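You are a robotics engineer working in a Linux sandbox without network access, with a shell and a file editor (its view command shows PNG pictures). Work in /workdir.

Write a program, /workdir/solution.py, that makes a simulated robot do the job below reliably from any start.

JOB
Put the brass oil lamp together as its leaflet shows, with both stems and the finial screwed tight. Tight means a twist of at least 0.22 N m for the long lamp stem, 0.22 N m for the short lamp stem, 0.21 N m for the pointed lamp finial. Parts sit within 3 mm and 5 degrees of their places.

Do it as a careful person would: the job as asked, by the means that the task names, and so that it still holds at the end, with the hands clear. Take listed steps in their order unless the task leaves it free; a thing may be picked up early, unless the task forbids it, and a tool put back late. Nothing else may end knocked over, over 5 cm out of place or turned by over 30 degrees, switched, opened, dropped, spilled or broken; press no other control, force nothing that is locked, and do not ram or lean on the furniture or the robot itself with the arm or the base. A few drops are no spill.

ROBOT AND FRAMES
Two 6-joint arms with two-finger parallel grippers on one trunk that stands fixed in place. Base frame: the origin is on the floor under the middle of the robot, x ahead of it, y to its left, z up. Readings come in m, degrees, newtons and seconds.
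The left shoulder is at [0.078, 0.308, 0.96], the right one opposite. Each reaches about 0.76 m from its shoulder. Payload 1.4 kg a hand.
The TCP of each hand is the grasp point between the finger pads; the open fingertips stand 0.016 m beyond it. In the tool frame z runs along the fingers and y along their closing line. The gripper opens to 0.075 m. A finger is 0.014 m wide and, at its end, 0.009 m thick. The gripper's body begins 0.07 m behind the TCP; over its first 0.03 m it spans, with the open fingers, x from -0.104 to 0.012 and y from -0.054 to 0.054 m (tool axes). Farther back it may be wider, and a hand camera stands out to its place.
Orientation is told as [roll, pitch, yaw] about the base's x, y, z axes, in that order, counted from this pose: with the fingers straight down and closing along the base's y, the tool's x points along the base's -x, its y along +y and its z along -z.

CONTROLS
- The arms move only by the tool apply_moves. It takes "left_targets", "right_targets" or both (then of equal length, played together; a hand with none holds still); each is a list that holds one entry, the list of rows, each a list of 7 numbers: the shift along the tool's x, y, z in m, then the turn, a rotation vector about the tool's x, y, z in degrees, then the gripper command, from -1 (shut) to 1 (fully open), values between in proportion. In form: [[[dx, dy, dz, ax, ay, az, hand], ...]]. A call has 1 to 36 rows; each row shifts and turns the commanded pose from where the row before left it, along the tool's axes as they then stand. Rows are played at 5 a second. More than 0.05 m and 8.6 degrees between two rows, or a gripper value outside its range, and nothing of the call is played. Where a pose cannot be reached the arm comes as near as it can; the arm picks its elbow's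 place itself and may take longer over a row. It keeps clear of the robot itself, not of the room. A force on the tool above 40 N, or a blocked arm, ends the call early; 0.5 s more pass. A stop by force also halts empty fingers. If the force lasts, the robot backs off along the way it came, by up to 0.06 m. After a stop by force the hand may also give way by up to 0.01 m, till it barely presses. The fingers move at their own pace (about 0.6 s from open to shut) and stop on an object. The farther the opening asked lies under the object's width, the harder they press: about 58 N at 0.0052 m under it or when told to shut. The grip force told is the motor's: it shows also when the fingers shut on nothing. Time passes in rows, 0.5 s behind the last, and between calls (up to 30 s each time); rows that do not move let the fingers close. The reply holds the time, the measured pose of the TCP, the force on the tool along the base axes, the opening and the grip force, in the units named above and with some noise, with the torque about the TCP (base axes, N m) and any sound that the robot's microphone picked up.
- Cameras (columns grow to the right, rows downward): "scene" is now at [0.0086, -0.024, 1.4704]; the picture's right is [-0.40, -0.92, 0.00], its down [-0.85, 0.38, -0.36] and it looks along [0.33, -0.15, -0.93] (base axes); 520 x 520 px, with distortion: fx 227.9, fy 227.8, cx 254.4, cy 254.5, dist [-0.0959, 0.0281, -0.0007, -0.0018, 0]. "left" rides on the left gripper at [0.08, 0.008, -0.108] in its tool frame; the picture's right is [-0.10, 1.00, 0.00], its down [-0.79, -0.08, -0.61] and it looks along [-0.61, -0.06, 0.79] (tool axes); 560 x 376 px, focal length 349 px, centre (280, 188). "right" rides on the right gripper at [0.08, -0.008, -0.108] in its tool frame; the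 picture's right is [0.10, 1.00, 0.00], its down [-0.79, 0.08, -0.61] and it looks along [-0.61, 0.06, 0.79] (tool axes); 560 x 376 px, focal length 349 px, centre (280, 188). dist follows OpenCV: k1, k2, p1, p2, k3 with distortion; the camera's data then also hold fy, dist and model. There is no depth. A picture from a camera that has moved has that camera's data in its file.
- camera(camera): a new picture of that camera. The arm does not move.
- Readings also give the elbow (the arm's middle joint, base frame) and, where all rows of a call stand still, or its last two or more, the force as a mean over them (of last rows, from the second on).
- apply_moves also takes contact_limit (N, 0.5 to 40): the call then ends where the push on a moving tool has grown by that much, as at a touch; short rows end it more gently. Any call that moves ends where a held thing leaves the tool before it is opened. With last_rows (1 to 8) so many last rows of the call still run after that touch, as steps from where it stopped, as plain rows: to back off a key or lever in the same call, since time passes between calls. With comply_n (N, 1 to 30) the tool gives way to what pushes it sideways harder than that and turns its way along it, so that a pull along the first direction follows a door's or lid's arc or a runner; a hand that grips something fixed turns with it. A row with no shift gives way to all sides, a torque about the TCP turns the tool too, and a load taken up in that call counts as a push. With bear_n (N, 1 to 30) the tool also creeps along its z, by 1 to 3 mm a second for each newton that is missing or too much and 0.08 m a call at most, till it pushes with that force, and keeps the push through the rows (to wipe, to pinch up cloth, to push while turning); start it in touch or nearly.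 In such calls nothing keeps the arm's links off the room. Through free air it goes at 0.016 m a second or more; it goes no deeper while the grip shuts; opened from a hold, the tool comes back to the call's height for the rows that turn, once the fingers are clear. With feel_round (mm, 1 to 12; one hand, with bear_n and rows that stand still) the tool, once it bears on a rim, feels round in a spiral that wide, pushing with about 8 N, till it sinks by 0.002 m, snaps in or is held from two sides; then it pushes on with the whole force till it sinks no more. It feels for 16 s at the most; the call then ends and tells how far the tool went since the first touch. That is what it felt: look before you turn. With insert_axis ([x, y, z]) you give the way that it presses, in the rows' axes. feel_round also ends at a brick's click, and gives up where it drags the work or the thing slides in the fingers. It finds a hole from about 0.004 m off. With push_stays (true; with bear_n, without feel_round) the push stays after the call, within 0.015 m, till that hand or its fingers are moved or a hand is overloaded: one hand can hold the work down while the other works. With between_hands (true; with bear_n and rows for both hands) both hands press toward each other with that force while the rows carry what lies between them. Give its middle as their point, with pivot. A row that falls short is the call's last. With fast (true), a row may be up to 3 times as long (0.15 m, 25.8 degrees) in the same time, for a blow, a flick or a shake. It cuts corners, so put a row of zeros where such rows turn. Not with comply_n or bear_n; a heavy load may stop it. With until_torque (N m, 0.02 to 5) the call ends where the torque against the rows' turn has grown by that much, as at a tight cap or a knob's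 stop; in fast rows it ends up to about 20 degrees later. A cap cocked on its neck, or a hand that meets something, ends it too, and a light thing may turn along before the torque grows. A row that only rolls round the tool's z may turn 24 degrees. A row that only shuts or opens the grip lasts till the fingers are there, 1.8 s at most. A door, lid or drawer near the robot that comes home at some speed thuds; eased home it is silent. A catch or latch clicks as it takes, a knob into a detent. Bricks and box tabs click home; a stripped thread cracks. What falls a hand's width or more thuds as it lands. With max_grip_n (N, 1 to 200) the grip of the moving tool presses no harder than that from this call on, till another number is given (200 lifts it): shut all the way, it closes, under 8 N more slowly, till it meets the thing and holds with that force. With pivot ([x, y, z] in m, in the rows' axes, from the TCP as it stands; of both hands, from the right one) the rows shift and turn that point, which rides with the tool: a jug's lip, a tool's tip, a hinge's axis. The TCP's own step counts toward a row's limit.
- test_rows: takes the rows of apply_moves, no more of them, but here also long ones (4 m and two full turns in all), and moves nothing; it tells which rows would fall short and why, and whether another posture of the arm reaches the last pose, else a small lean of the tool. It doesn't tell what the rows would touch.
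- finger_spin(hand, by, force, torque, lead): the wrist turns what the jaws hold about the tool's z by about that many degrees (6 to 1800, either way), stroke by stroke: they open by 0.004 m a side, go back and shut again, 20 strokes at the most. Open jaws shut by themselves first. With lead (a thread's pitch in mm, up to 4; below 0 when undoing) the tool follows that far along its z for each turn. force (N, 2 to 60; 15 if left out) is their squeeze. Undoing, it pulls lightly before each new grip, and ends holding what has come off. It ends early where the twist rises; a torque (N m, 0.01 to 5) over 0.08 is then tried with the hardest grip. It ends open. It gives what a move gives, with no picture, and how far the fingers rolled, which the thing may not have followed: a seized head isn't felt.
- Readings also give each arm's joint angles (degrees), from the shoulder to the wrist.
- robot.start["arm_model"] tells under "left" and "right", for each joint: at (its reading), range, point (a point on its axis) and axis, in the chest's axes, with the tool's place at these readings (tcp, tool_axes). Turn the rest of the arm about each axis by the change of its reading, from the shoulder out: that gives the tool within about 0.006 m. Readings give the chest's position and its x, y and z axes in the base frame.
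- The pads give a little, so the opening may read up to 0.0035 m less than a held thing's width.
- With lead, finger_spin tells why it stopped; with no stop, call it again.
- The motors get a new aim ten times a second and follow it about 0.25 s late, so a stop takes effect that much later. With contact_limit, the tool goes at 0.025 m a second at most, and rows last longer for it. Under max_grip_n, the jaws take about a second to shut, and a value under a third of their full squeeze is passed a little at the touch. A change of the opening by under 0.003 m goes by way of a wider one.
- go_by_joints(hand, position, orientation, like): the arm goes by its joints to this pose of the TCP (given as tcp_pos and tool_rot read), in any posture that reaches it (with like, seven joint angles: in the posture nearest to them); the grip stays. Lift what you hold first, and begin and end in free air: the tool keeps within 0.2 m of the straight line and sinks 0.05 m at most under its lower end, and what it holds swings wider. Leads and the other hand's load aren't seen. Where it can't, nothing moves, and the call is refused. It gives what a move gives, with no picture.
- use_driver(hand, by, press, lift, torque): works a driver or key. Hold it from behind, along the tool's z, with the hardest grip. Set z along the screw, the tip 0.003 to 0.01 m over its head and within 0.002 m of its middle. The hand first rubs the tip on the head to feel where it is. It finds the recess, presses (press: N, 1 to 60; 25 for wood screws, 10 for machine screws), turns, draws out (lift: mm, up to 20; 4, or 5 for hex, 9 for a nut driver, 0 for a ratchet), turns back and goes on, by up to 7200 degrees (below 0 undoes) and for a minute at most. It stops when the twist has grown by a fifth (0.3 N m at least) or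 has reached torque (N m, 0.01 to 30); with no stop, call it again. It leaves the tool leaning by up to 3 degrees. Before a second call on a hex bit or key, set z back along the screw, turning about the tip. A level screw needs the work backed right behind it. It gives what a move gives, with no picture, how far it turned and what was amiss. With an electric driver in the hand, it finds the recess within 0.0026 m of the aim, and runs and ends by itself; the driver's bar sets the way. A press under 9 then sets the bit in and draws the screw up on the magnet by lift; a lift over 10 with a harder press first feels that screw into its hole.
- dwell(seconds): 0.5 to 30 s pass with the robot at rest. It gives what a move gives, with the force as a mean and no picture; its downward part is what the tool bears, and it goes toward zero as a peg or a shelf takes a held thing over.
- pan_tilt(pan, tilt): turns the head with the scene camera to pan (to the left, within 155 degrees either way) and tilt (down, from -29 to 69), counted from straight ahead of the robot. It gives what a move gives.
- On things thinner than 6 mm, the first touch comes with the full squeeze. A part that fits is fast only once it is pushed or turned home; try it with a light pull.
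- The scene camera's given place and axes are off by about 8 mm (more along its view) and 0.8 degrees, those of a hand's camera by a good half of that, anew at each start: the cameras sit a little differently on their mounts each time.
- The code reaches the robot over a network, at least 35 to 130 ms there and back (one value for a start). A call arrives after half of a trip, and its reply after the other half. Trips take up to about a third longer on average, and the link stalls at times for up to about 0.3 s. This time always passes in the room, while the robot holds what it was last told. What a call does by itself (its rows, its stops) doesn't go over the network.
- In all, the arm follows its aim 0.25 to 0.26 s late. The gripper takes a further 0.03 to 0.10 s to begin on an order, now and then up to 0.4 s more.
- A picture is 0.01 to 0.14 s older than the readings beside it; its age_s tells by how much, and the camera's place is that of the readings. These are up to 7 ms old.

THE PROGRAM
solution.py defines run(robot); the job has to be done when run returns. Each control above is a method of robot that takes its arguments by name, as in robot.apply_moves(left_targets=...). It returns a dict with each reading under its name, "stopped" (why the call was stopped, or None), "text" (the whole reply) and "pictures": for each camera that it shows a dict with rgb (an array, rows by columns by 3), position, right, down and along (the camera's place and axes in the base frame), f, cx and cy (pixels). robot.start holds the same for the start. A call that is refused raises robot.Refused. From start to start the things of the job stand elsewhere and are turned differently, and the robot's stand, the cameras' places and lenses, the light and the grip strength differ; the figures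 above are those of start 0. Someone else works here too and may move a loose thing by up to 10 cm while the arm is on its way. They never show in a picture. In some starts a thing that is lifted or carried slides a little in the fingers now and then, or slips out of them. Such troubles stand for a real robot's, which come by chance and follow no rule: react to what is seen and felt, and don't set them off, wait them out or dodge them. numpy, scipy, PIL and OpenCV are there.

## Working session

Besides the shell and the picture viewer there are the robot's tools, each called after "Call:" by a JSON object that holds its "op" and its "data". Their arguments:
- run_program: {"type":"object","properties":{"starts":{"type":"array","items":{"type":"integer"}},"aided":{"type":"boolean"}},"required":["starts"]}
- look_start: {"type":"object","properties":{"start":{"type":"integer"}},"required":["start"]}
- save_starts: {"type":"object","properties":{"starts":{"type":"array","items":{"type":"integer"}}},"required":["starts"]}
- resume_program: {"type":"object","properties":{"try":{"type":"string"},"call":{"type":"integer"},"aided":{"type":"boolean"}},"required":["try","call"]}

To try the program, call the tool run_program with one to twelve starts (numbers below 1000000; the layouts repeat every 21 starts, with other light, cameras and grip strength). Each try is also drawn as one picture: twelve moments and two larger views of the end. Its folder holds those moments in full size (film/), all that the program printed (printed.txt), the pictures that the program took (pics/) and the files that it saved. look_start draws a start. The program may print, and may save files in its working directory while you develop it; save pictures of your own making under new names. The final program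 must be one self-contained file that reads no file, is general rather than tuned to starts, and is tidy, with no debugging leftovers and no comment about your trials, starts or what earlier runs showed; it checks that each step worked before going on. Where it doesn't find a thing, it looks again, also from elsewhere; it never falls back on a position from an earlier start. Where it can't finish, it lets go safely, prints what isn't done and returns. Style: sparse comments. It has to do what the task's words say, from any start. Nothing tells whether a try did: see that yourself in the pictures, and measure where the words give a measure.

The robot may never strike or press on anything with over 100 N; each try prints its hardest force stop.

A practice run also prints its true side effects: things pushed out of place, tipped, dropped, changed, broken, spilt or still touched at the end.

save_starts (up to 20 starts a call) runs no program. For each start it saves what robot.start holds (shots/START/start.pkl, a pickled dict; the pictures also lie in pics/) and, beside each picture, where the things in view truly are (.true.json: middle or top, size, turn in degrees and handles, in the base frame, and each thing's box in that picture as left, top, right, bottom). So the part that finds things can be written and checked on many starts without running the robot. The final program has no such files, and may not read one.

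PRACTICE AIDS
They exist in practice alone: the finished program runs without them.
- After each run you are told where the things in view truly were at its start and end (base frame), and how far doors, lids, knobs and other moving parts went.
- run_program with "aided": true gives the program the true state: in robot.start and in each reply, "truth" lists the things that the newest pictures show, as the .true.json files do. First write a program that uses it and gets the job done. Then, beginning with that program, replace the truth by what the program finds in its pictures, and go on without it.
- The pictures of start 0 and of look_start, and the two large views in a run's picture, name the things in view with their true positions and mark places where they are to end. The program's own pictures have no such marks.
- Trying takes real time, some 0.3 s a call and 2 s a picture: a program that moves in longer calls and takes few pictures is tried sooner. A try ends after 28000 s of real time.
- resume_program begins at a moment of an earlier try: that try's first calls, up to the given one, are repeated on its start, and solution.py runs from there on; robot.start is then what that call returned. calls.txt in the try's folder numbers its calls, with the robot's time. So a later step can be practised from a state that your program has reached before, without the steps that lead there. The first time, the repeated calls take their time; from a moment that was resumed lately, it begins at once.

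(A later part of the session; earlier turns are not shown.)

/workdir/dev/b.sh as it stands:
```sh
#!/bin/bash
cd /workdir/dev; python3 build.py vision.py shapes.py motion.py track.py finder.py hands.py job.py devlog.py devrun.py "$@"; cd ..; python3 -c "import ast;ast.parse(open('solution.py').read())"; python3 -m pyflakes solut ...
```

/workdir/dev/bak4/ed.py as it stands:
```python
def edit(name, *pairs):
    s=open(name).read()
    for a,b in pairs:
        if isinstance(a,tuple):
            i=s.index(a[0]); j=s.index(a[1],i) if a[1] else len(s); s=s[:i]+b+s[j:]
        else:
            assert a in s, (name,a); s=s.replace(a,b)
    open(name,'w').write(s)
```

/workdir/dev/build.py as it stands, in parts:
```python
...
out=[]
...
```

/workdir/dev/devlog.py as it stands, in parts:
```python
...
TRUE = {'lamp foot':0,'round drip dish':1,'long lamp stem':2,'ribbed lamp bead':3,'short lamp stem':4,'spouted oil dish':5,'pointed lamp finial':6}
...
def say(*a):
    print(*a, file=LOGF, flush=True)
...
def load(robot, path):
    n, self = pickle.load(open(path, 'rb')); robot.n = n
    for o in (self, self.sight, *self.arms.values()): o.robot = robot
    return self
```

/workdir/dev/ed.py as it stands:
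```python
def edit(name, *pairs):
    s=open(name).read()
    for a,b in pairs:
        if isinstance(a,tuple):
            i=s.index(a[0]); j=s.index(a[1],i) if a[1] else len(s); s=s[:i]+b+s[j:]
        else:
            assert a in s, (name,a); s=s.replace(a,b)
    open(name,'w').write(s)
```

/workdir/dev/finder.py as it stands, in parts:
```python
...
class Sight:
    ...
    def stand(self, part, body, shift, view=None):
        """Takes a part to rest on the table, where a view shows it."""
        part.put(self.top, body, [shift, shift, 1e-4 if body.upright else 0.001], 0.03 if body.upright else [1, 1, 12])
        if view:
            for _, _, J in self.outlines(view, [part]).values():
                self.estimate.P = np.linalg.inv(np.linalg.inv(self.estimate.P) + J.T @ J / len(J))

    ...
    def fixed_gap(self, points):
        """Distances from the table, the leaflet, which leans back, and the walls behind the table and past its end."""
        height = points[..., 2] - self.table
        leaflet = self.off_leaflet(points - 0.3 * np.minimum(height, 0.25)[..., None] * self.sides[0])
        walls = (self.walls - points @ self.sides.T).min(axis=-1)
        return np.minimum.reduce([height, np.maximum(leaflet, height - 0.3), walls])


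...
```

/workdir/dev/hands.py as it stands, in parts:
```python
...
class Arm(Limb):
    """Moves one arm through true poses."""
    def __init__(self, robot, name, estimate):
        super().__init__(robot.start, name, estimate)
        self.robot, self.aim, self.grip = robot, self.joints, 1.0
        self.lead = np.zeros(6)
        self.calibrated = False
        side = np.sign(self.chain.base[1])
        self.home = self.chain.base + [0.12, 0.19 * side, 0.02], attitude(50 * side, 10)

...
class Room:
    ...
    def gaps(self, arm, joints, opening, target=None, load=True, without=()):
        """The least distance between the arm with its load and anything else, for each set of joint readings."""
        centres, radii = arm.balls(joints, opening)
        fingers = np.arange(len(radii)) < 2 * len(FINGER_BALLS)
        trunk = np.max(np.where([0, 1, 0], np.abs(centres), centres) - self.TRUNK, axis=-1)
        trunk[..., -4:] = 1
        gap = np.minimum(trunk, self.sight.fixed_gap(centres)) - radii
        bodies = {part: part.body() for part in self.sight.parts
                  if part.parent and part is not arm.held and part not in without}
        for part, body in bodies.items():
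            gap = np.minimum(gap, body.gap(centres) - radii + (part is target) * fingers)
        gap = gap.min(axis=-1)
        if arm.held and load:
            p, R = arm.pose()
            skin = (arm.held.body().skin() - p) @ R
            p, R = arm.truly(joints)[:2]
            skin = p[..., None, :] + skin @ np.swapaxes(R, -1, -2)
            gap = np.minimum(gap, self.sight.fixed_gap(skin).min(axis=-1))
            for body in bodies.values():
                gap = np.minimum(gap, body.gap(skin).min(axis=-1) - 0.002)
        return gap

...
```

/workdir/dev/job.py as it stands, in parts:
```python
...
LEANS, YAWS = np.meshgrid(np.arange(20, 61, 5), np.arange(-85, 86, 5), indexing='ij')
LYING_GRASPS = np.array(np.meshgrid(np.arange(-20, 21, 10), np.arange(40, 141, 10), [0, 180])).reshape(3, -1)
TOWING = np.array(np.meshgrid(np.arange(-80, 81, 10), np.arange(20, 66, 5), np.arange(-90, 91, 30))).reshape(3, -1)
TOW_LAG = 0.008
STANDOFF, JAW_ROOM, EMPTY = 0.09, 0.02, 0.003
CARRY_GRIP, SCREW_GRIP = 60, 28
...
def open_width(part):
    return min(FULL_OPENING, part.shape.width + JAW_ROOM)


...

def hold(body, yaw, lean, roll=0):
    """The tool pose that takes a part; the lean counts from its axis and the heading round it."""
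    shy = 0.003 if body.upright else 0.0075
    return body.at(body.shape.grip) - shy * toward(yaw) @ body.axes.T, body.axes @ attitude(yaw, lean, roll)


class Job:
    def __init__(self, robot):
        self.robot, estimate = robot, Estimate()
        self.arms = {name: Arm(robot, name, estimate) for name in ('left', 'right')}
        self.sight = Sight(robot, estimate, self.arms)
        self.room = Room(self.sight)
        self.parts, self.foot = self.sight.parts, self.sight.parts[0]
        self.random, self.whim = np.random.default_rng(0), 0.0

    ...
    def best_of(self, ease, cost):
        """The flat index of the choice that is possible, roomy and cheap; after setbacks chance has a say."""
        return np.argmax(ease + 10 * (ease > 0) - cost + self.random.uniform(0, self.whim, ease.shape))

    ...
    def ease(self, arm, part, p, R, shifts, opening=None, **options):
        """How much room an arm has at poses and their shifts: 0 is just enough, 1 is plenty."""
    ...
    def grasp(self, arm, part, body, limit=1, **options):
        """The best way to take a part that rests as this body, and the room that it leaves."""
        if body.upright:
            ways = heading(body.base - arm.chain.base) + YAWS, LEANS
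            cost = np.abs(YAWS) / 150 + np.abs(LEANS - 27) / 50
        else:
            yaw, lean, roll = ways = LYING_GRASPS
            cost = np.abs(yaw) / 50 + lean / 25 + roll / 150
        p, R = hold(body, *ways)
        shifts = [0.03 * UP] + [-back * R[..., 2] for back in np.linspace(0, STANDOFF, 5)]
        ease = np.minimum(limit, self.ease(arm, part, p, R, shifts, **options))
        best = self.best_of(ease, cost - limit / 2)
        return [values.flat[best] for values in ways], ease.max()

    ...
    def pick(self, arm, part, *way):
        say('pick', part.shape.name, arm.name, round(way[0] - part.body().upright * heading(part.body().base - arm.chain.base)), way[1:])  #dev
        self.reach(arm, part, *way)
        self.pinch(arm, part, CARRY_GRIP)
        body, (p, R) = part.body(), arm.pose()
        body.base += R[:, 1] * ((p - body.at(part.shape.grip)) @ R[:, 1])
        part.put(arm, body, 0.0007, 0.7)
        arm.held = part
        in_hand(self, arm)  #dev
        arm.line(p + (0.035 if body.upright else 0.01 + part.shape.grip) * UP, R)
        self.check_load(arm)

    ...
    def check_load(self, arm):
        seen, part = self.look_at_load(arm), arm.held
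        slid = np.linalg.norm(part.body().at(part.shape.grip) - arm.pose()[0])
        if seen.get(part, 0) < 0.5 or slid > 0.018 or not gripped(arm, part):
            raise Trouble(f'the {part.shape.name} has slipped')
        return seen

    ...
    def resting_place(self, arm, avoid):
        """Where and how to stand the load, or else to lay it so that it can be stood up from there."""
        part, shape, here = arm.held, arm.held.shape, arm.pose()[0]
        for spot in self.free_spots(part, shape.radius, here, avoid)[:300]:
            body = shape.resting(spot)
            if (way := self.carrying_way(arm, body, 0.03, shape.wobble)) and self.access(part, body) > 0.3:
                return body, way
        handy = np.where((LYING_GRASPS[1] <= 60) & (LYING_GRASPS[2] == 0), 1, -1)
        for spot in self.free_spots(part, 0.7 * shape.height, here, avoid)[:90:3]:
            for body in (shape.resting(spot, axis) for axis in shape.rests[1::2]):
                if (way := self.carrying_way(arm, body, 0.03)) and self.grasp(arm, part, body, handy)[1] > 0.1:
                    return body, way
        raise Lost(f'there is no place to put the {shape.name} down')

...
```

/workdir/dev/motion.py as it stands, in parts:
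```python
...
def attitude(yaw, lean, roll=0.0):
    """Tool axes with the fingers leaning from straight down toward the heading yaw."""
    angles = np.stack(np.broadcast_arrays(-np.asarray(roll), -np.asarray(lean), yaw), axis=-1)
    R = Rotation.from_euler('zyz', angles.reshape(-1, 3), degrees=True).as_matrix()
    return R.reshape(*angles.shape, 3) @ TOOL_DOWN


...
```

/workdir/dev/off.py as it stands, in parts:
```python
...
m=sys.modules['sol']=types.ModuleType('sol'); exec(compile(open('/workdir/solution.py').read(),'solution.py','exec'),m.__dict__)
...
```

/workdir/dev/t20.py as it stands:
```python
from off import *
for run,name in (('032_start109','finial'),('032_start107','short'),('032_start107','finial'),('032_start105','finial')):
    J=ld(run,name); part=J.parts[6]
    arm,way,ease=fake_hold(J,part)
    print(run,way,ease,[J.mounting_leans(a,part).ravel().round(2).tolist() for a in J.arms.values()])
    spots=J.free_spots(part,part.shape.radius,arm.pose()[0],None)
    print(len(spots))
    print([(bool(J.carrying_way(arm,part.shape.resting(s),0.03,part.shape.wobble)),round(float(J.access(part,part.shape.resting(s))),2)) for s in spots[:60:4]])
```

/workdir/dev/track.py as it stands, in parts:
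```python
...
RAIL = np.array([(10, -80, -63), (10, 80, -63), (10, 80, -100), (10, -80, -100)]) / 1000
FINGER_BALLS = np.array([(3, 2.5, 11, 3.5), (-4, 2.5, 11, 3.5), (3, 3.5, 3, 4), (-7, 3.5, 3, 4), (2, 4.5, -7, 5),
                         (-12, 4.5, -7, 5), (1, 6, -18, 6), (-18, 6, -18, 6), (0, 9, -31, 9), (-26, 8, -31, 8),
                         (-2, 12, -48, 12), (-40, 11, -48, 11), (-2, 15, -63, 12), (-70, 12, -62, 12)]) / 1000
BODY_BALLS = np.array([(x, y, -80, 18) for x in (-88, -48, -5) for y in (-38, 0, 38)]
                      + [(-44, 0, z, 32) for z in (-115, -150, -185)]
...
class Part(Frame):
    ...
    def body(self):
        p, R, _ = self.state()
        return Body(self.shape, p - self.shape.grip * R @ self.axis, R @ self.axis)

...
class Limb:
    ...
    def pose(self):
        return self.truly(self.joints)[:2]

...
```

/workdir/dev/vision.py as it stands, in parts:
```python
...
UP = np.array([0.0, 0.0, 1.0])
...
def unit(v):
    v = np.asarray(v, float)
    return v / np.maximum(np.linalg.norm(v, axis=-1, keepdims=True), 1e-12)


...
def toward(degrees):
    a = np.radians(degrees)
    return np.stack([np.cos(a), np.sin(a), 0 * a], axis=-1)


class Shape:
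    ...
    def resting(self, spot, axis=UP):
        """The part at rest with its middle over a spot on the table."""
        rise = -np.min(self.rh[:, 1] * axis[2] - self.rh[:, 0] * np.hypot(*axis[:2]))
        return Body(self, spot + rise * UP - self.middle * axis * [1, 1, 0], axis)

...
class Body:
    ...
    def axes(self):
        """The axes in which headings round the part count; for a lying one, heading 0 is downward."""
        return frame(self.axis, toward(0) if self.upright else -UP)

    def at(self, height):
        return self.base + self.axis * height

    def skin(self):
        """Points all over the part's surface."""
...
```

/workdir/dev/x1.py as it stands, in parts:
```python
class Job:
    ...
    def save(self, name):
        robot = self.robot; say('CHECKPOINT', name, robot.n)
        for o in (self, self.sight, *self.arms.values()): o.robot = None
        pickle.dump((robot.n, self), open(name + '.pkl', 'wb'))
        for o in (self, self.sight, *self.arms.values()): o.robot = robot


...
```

View /workdir/dev/v.png

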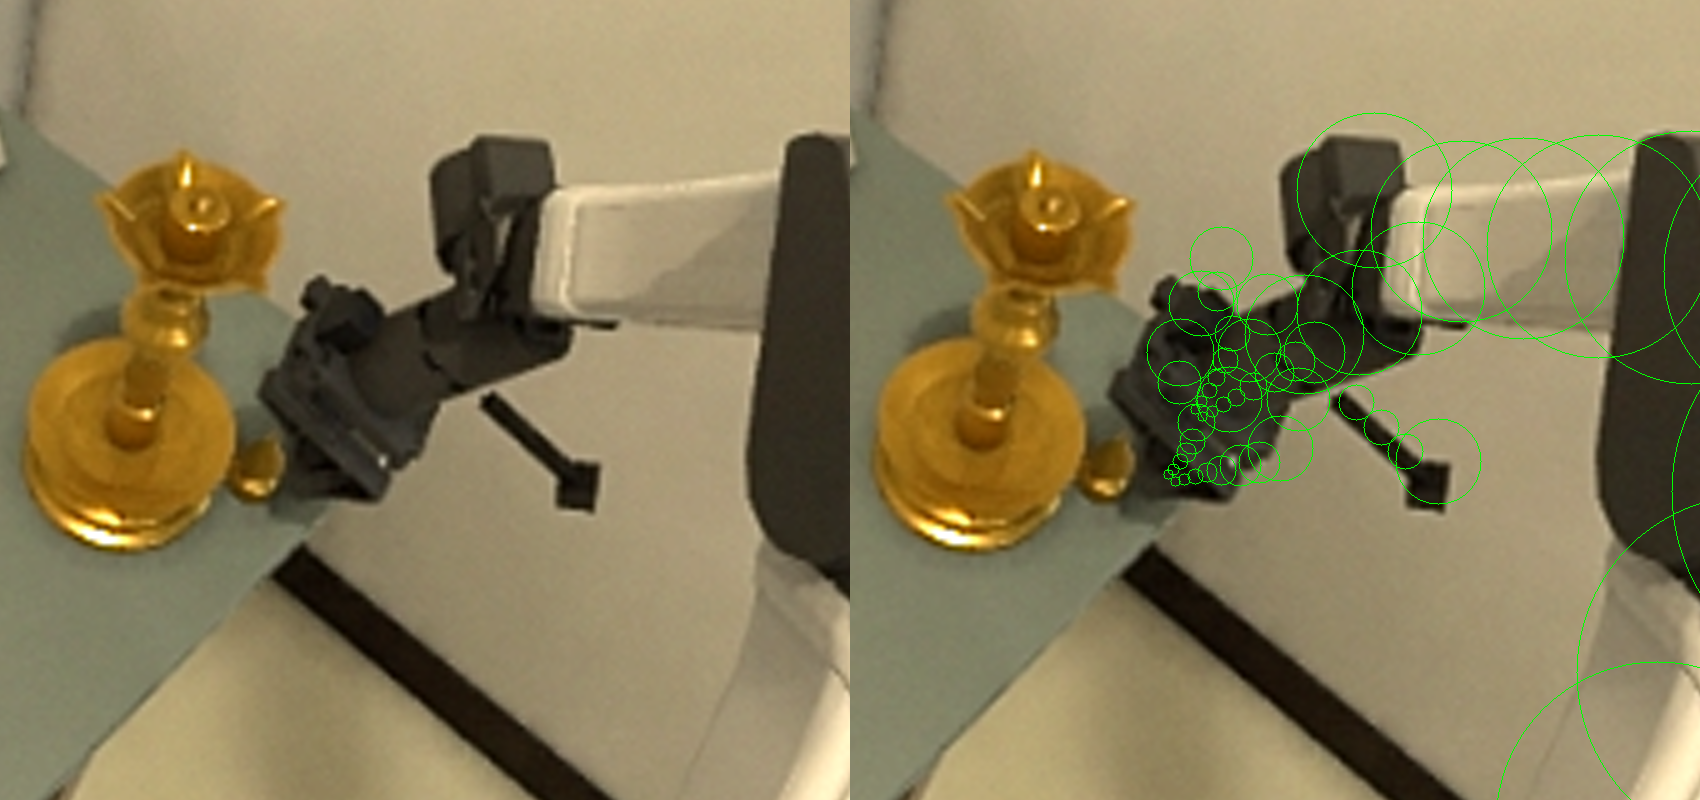

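```bash
cd /workdir/dev; cat > p12.py <<'EOF'
from ed import edit
edit('track.py', (('FINGER_BALLS = ', 'BODY_BALLS = '), '''FINGER_BALLS = np.array([(3, 2.5, 11, 3.5), (-4, 2.5, 11, 3.5), (3, 3.5, 3, 4), (-11, 3.5, 3, 4), (2, 4.5, -7, 5),
                         (-20, 4.5, -7, 5), (1, 6, -18, 6), (-30, 6, -18, 6), (0, 9, -31, 9), (-20, 8, -31, 8),
                         (-40, 8, -31, 8), (-2, 12, -48, 12), (-28, 11, -48, 11), (-53, 11, -48, 11),
                         (-2, 15, -63, 12), (-70, 12, -62, 12)]) / 1000
'''))
edit('hands.py', ("""        gap = np.minimum(trunk, self.sight.fixed_gap(centres)) - radii
""", """        gap = self.sight.fixed_gap(centres) - radii
        if target:
            gap += 3 * fingers * np.maximum(gap - 0.003, 0)  # fingertips need less room over the table
        gap = np.minimum(gap, trunk - radii)
"""))
EOF
python3 p12.py; ./b.sh; python3 t20.py
cat > t23.py <<'EOF'
from off import *
import itertools
from multiprocessing import Pool
m.say=lambda *a:None
def one(a):
    d,name,k=a; rng=np.random.default_rng(hash((d[-9:],k))%1000)
    try: n,J=pickle.load(open(f'{d}/{name}.pkl','rb'))
    except Exception: return []
    part=J.parts[k]; S=J.sight; out=[]; home=part.body().base; lamp=J.foot.body().base
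    others=[o.body() for o in J.parts if o is not part and o.parent]
    while len(out)<10:
        spot=home+rng.uniform(0,0.6)*(lamp-home)+rng.normal(0,0.05,3)*[1,1,0]; spot[2]=S.table
        h=rng.uniform(0,360); body=part.shape.resting(spot,unit(toward(h)-(part.shape.rests[1][2]*-1)*UP))
        if S.on_table(spot)<0.01 or min(o.gap(body.skin()).min() for o in others)<0.001: continue
        S.stand(part,body,0.001)
        e=max(J.grasp(arm,part,body)[1] for arm in J.arms.values())
        loose=[o for o in J.parts[1:] if o is not part and not o.mounted]
        e2=max(J.grasp(arm,part,body,without=loose)[1] for arm in J.arms.values()) if e<=0 else e
        e3=max(J.grasp(arm,part,body,without=J.parts)[1] for arm in J.arms.values()) if e2<=0 else e2
        out.append((k,spot[0],spot[1],h,e,e2,e3,np.linalg.norm(spot-lamp)))
    return out
if __name__=='__main__':
    ds=sorted(glob.glob('/workdir/runs/029*')+glob.glob('/workdir/runs/030*'))
    with Pool(4) as p: R=np.array(sum(p.map(one,[(d,n,k) for d in ds for n,k in (('long',2),('short',4),('finial',6))]),[]))
    np.save('/workdir/dev/lying.npy',R)
    for k in (2,4,6):
        r=R[R[:,0]==k]; print(k,len(r),'direct %.2f'%np.mean(r[:,4]>0),'w/o loose %.2f'%np.mean(r[:,5]>0),'w/o lamp %.2f'%np.mean(r[:,6]>0))
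    np.set_printoptions(precision=2)
    print(R[R[:,5]<=0][:60])
EOF
nproc; time python3 t23.py
```

```text
032_start109 [np.float64(31.849173491931097), np.int64(30)] 0.8744830377399923 [[-13.99, -12.29, -10.56, -8.8, -7.02, -5.25, -3.49, -1.78, -1.31], [0.68, 0.82, 0.82, 0.82, 0.82, 0.87, 0.87, 0.92, 0.97]]
348
[(True, 0.87), (True, 0.87), (True, 0.87), (True, 0.87), (True, 0.87), (True, 0.87), (True, 0.87), (True, 0.87), (True, 0.87), (True, 0.87), (True, 0.87), (True, 0.87), (True, 0.87), (True, 0.87), (True, 0.87)]
032_start107 [np.float64(39.66531304002307), np.int64(25)] 0.9351926676969474 [[-4.41, -2.78, -1.77, -0.02, 1.0, 1.0, 1.0, 1.0, 1.0], [0.85, 1.0, 1.0, 1.0, 1.0, 1.0, 1.0, 1.0, 1.0]]
252
[(True, 0.88), (True, 1.0), (True, 0.75), (True, 0.82), (True, 1.0), (True, 0.71), (True, 1.0), (True, 1.0), (True, 1.0), (True, 1.0), (True, 1.0), (True, 1.0), (True, 1.0), (True, 1.0), (True, 1.0)]
032_start107 [np.float64(54.667036935325285), np.int64(30)] 0.8744830377399923 [[-4.45, -2.82, -1.77, -0.06, 0.82, 0.87, 0.87, 0.92, 0.97], [0.77, 0.77, 0.82, 0.82, 0.82, 0.87, 0.87, 0.92, 0.97]]
297
[(True, 0.87), (True, 0.87), (True, 0.87), (True, 0.87), (True, 0.87), (True, 0.87), (True, 0.87), (True, 0.87), (True, 0.87), (True, 0.82), (True, 0.87), (True, 0.87), (True, 0.87), (True, 0.87), (True, 0.87)]
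032_start105 [np.float64(7.714516244388458), np.int64(30)] 0.8744830377399923 [[-4.96, -3.33, -1.77, -0.85, 0.87, 0.87, 0.92, 0.92, 0.97], [0.54, 0.82, 0.82, 0.82, 0.87, 0.87, 0.92, 0.92, 0.97]]
296
[(True, 0.87), (True, 0.87), (True, 0.87), (True, 0.87), (True, 0.87), (True, 0.87), (True, 0.87), (True, 0.87), (True, 0.87), (True, 0.87), (True, 0.87), (True, 0.87), (True, 0.87), (True, 0.87), (True, 0.87)]
2
2 180 direct 0.84 w/o loose 0.93 w/o lamp 0.99
4 180 direct 0.76 w/o loose 0.81 w/o lamp 0.92
6 180 direct 0.92 w/o loose 0.92 w/o lamp 0.99
[[  2.     0.49  -0.15  36.61  -0.54  -0.54   1.     0.1 ]
 [  4.     0.45   0.04 326.18  -0.53  -0.53   1.     0.1 ]
 [  6.     0.38  -0.1  348.76  -0.12  -0.12   1.     0.09]
 [  6.     0.39  -0.09 116.    -0.63  -0.63   1.     0.08]
 [  6.     0.37  -0.05 117.09  -0.42  -0.42   1.     0.1 ]
 [  2.     0.48  -0.08 223.88  -0.54  -0.54   1.     0.09]
 [  6.     0.51  -0.06  22.45  -0.54  -0.54   1.     0.09]
 [  4.     0.59  -0.01  62.72  -0.22  -0.22   1.     0.17]
 [  4.     0.73  -0.11 252.4   -1.69  -1.69  -1.69   0.19]
 [  4.     0.73  -0.11 139.93  -1.69  -1.69  -1.69   0.18]
 [  4.     0.66   0.   268.57  -1.69  -1.69  -1.69   0.2 ]
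 [  4.     0.68  -0.03  12.55  -1.69  -1.69  -1.69   0.19]
 [  4.     0.65  -0.03 289.57  -0.09  -0.09  -0.09   0.17]
 [  4.     0.73  -0.11 130.9   -2.93  -2.93  -2.93   0.19]
 [  4.     0.72   0.01 211.53  -1.69  -1.69  -1.69   0.24]
 [  6.     0.46  -0.17  85.04  -0.5   -0.5    1.     0.09]
 [  4.     0.48  -0.25 184.93  -0.54  -0.54   1.     0.08]
 [  4.     0.43  -0.22 313.79  -0.57  -0.57   1.     0.09]
 [  4.     0.45  -0.25 153.93  -0.45  -0.45   1.     0.09]
 [  2.     0.48  -0.05 172.34  -0.46  -0.46   1.     0.09]
 [  2.     0.39  -0.07  23.36  -0.43  -0.43   1.     0.11]
 [  2.     0.38  -0.1   40.24  -0.63  -0.63   1.     0.09]
 [  2.     0.49  -0.03 316.48  -0.23  -0.19   1.     0.11]
 [  4.     0.52  -0.07 329.17  -0.63  -0.63   1.     0.09]
 [  2.     0.68  -0.15 294.21  -1.75  -1.75  -1.75   0.29]
 [  4.     0.48  -0.13 162.49  -0.52  -0.52   1.     0.1 ]
 [  4.     0.59  -0.11 195.49  -0.24  -0.24   1.     0.2 ]
 [  4.     0.51  -0.05 225.87  -0.16  -0.16   1.     0.18]
 [  4.     0.41  -0.08 306.4   -0.47  -0.47   1.     0.1 ]
 [  6.     0.56  -0.03 256.34  -0.3   -0.3    1.     0.12]
 [  6.     0.56  -0.05 217.92  -0.34  -0.34   1.     0.11]
 [  2.     0.57   0.11 120.47  -0.96  -0.96  -0.96   0.32]
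 [  4.     0.34  -0.07 240.58  -0.46  -0.46   1.     0.09]
 [  4.     0.38  -0.   239.16  -0.43  -0.43   1.     0.1 ]
 [  2.     0.38  -0.13  43.93  -0.17  -0.17   1.     0.11]
 [  4.     0.46  -0.09 194.94  -0.54  -0.54   1.     0.08]
 [  6.     0.43  -0.12  29.81  -0.54  -0.54   1.     0.08]
 [  2.     0.63  -0.03 178.99  -0.18  -0.18   1.     0.22]
 [  4.     0.31  -0.11  64.82  -0.17  -0.17   1.     0.11]
 [  2.     0.36  -0.2   74.73  -0.36  -0.36   1.     0.11]
 [  4.     0.4   -0.08 228.17  -0.08  -0.08   1.     0.11]
 [  6.     0.57  -0.08  90.23  -0.24  -0.24   0.92   0.13]
 [  6.     0.43  -0.1  357.88  -0.5   -0.5    1.     0.08]
 [  6.     0.64  -0.11  85.65  -0.4   -0.4   -0.23   0.19]
 [  6.     0.54  -0.11 335.37  -0.83  -0.83   1.     0.09]
 [  6.     0.39  -0.12 282.52  -0.57  -0.57   1.     0.09]
 [  2.     0.38   0.04 245.9   -0.22  -0.22   1.     0.09]
 [  4.     0.61   0.05  11.06  -0.47  -0.47   0.96   0.17]
 [  6.     0.46  -0.1  347.48  -0.57  -0.57   1.     0.08]
 [  4.     0.66  -0.08 202.88  -1.6   -1.6    1.     0.13]
 [  4.     0.71  -0.05  61.43  -1.71  -1.71  -1.66   0.19]
 [  4.     0.63  -0.09  96.72  -0.09  -0.09  -0.09   0.11]
 [  4.     0.7   -0.07  71.83  -1.66  -1.66  -1.66   0.17]
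 [  4.     0.78  -0.08 113.63  -6.62  -6.62  -6.62   0.24]
 [  4.     0.59  -0.03  37.06  -0.05  -0.05   1.     0.14]
 [  4.     0.65  -0.22  90.77  -0.83  -0.83  -0.09   0.1 ]
 [  4.     0.75  -0.09  77.95  -5.01  -5.01  -5.01   0.2 ]
 [  4.     0.65  -0.    66.66  -1.5   -1.5   -0.09   0.19]
 [  4.     0.67  -0.08 328.93  -0.65  -0.65  -0.09   0.14]
 [  4.     0.36   0.06 154.44  -0.46  -0.46   1.     0.09]]
real	0m53.741s
user	1m40.625s
sys	0m0.400s
```

```bash
cd /workdir/dev; cat > t24.py <<'EOF'
from off import *
from multiprocessing import Pool
m.say=lambda *a:None
def best(J,part,body,h,opening,ways,without=(),back=STANDOFF):
    e=-9
    for arm in J.arms.values():
        p,R=hold(body,*ways); p=p+(h-part.shape.grip)*body.axis
        shifts=[0.03*UP]+[-b*R[...,2] for b in np.linspace(0,back,5)]
        e=max(e,J.ease(arm,part,p,R,shifts,opening,without=without).max())
    return e
W2=np.array(np.meshgrid(np.arange(-30,31,10),np.arange(30,151,10),[0,180])).reshape(3,-1)
def one(a):
    d,name,k=a; rng=np.random.default_rng(int(d.split('start')[1])*10+k)
    try: n,J=pickle.load(open(f'{d}/{name}.pkl','rb'))
    except Exception: return []
    part=J.parts[k]; S=J.sight; out=[]; home=part.body().base; lamp=J.foot.body().base; sh=part.shape
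    others=[o.body() for o in J.parts if o is not part and o.parent]
    while len(out)<12:
        spot=home+rng.uniform(0,0.6)*(lamp-home)+rng.normal(0,0.05,3)*[1,1,0]; spot[2]=S.table
        h=rng.uniform(0,360); body=sh.resting(spot,unit(toward(h)-(sh.rests[1][2]*-1)*UP))
        if S.on_table(spot)<0.01 or min(o.gap(body.skin()).min() for o in others)<0.001 or S.fixed_gap(body.skin()+0.01*UP).min()<0.005: continue
        S.stand(part,body,0.001)
        loose=[o for o in J.parts[1:] if o is not part and not o.mounted]
        w=open_width(part); r=[]
        for hs,op,ways,wo in (([sh.grip],w,LYING_GRASPS,()),([sh.grip],w,LYING_GRASPS,loose),([0.006],w,LYING_GRASPS,loose),([sh.grip,0.006],w-0.008,W2,loose),([sh.height-0.012] if k<6 else [0.045],0.024 if k<6 else 0.034,W2,loose)):
            r.append(1 if r and r[-1]>0 else max(best(J,part,body,x,op,ways,wo) for x in hs))
        out.append((k,spot[0],spot[1],h,np.linalg.norm(spot-lamp),*r))
    return out
if __name__=='__main__':
    ds=sorted(glob.glob('/workdir/runs/029*')+glob.glob('/workdir/runs/030*')+glob.glob('/workdir/runs/032*'))
    with Pool(2) as p: R=np.array(sum(p.map(one,[(d,n,k) for d in ds for n,k in (('long',2),('short',4),('finial',6))]),[]))
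    np.set_printoptions(precision=2)
    for k in (2,4,6):
        r=R[R[:,0]==k]; print(k,len(r),np.mean(r[:,5:]>0,axis=0))
    print(R[R[:,-1]<=0][:40])
EOF
time python3 t24.py
```

```text
2 252 [0.81 0.89 0.99 0.99 1.  ]
4 252 [0.78 0.81 0.88 0.89 0.93]
6 252 [0.9  0.9  0.92 0.93 0.96]
[[  4.     0.69  -0.04  79.5    0.19  -1.69  -1.69  -1.68  -1.05  -1.69]
 [  4.     0.65  -0.13   0.24   0.1   -1.69  -1.69  -1.02  -0.82  -1.69]
 [  4.     0.7   -0.12 353.06   0.15  -1.72  -1.72  -1.12  -1.12  -1.78]
 [  4.     0.67  -0.13 300.61   0.12  -1.68  -1.68  -1.16  -1.    -1.08]
 [  4.     0.77  -0.08  76.28   0.23  -6.89  -6.89  -5.57  -3.08  -5.61]
 [  4.     0.66  -0.08 240.24   0.14  -1.58  -1.58  -1.65  -1.58  -1.15]
 [  4.     0.7   -0.17 310.84   0.14  -1.52  -1.52  -1.68  -1.1   -1.43]
 [  4.     0.59  -0.14 310.6    0.09  -0.75  -0.75  -0.83  -0.46  -0.25]
 [  6.     0.54  -0.04 245.88   0.11  -0.3   -0.3   -0.21  -0.09  -0.15]
 [  6.     0.56  -0.05  51.17   0.11  -0.34  -0.34  -0.25  -0.13  -0.26]
 [  6.     0.6   -0.03 232.74   0.15  -1.78  -1.78  -1.75  -0.42  -0.49]
 [  6.     0.62  -0.    58.2    0.19  -1.86  -1.86  -1.85  -0.42  -0.49]
 [  4.     0.46  -0.13 221.95   0.08  -0.58  -0.58  -0.46  -0.35  -0.17]
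 [  6.     0.55  -0.14 336.25   0.09  -0.58  -0.58  -0.58  -0.7   -0.4 ]
 [  4.     0.55  -0.12 144.63   0.08  -0.63  -0.63  -0.7   -0.58  -0.24]
 [  6.     0.52  -0.08  37.69   0.1   -0.15  -0.15  -0.36  -0.17  -0.01]
 [  6.     0.46  -0.09 189.71   0.08  -0.54  -0.54  -0.54  -0.54  -0.5 ]
 [  4.     0.62   0.04 212.78   0.16  -0.75  -0.75  -0.59  -0.42  -0.02]
 [  4.     0.6   -0.08 331.74   0.1   -0.18  -0.18  -0.4   -0.    -0.  ]
 [  4.     0.65  -0.03  55.75   0.16  -1.47  -1.47  -1.81  -1.08  -1.67]
 [  4.     0.73   0.01 289.41   0.24  -3.19  -3.19  -2.3   -2.01  -3.23]
 [  4.     0.74  -0.02 105.12   0.23  -3.63  -3.63  -5.3   -2.15  -2.33]
 [  4.     0.64  -0.11 151.78   0.09  -0.92  -0.92  -0.83  -0.82  -0.21]
 [  4.     0.63  -0.08  55.35   0.12  -1.98  -1.98  -1.2   -0.52  -1.58]
 [  4.     0.68  -0.12 307.35   0.13  -1.42  -1.42  -0.92  -0.7   -1.5 ]
 [  6.     0.48  -0.12 219.03   0.09  -0.5   -0.5   -0.58  -0.36  -0.16]
 [  6.     0.54   0.12 323.59   0.13  -1.47  -1.47  -1.52  -0.96  -0.96]]
real	1m20.306s
user	2m32.514s
sys	0m0.452s
```

```bash
cd /workdir/dev; cat e2.py; cat > p13.py <<'EOF'
from ed import edit
edit('job.py',
 ("""LYING_GRASPS = np.array(np.meshgrid(np.arange(-20, 21, 10), np.arange(40, 141, 10), [0, 180])).reshape(3, -1)
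""", """LYING_GRASPS = np.array(np.meshgrid(np.arange(-20, 21, 10), np.arange(40, 141, 10), [0, 180], [0, 1])).reshape(4, -1)
"""),
 ("STANDOFF, JAW_ROOM, EMPTY = 0.09, 0.02, 0.003", "STANDOFF, JAW_ROOM, EMPTY, LOW_GRIP = 0.09, 0.02, 0.003, 0.007"),
 (("def hold(", "class Job"), '''def hold(body, yaw, lean, roll=0, low=0):
    """The tool pose that takes a part, low at its base or not; the lean counts from its axis, the heading round it."""
    shy = 0.003 if body.upright else 0.0075
    spot = body.at(np.where(low, LOW_GRIP, body.shape.grip)[..., None])
    return spot - shy * toward(yaw) @ body.axes.T, body.axes @ attitude(yaw, lean, roll)


'''),
 ("""            yaw, lean, roll = ways = LYING_GRASPS
            cost = np.abs(yaw) / 50 + lean / 25 + roll / 150
""", """            yaw, lean, roll, low = ways = LYING_GRASPS
            cost = np.abs(yaw) / 50 + lean / 25 + roll / 150 + 4 * low * (2 - lean / 140)
"""),
 ("""        arm.held = part
""", """        arm.held, arm.held_at = part, (p - body.base) @ body.axis
"""),
 ("part.body().at(part.shape.grip) - arm.pose()[0])\n        if seen", "part.body().at(arm.held_at) - arm.pose()[0])\n        if seen"),
 ("""        handy = np.where((LYING_GRASPS[1] <= 60) & (LYING_GRASPS[2] == 0), 1, -1)
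""", """        handy = np.where((LYING_GRASPS[1] <= 60) & ~LYING_GRASPS[2:].any(axis=0), 1, -1)
"""))
edit('hands.py', ("        self.calibrated = False\n", "        self.calibrated, self.held_at = False, 0.0\n"))
EOF
python3 p13.py
```

```text
def topple(J, part, rng):
    arm = J.take(part, False)
    if not arm: say('cannot take'); return False
    for spot in J.free_spots(part, 0.07, arm.pose()[0], None)[:40]:
        for a in rng.permutation(24) * 15:
            body = Body(part.shape, spot + 0.06 * UP, toward(a) * 0.7 + 0.7 * UP)
            yaw = J.carrying_way(arm, body, 0.02)
            if yaw is not None: break
        if yaw is not None: break
    J.room.go(arm, *J.carrying(arm, body, *yaw))
    arm.jaws(0.075); arm.jaws(0, 60); say('DROPPED', part.shape.name)
    return True
def main(robot):
    J = robot.job = Job(robot); J.get_bearings(); rng = np.random.default_rng(int(robot.start['right_tcp_pos'][0] * 1e4))
    for k in (2, 4, 3, 6):
        part = J.parts[k]; checkpoint(J, 'top%d' % k)
        try:
            if not topple(J, part, rng): continue
        except Trouble as t: say('TROUBLE', t)
        for attempt in range(8):
            try:
                J.recover(); J.find(part); tell(J, part)
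                if part.body().upright: break
                J.make_way(part)
            except Lost: raise
            except Trouble as t: say('TROUBLE', t)
        print(part.shape.name, attempt, true_of(J, part))
```

```bash
cd /workdir/dev; cat > p14.py <<'EOF'
from ed import edit
edit('job.py', ("4 * low * (2 - lean / 140)", "5 * low"), ("ease + 10 * (ease > 0)", "ease + 100 * (ease > 0)"))
EOF
python3 p14.py; cat > e3.py <<'EOF'
RNG = np.random.default_rng(); _drive = Arm.drive; DROPS = {}
def drive(self, path, **options):
    stack = [f.name for f in traceback.extract_stack()]
    if self.held and stack[-2] == 'go' and stack[-3] == 'hover' and not DROPS.get(self.held.shape.name) and RNG.random() < 0.5 and len(path) > 8:
        DROPS[self.held.shape.name] = 1
        k = int(RNG.uniform(0.1, 0.65) * len(path)) + 1
        _drive(self, path[:k]); b = self.held.body()
        say('<TRUE MOVE inject', self.held.shape.name, (b.base * 1000).round())
        self.grip = 1.0; _drive(self, path[k - 1:k].repeat(2, 0)); self.grip = -1.0
        return _drive(self, path[k - 1:])
    return _drive(self, path, **options)
Arm.drive = drive
EOF
./b.sh e3.py; python3 t20.py | head -3
```

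```text
032_start109 [np.float64(31.849173491931097), np.int64(30)] 0.8744830377399923 [[-13.99, -12.29, -10.56, -8.8, -7.02, -5.25, -3.49, -1.78, -1.31], [0.68, 0.82, 0.82, 0.82, 0.82, 0.87, 0.87, 0.92, 0.97]]
348
[(True, 0.87), (True, 0.87), (True, 0.87), (True, 0.87), (True, 0.87), (True, 0.87), (True, 0.87), (True, 0.87), (True, 0.87), (True, 0.87), (True, 0.87), (True, 0.87), (True, 0.87), (True, 0.87), (True, 0.87)]
```

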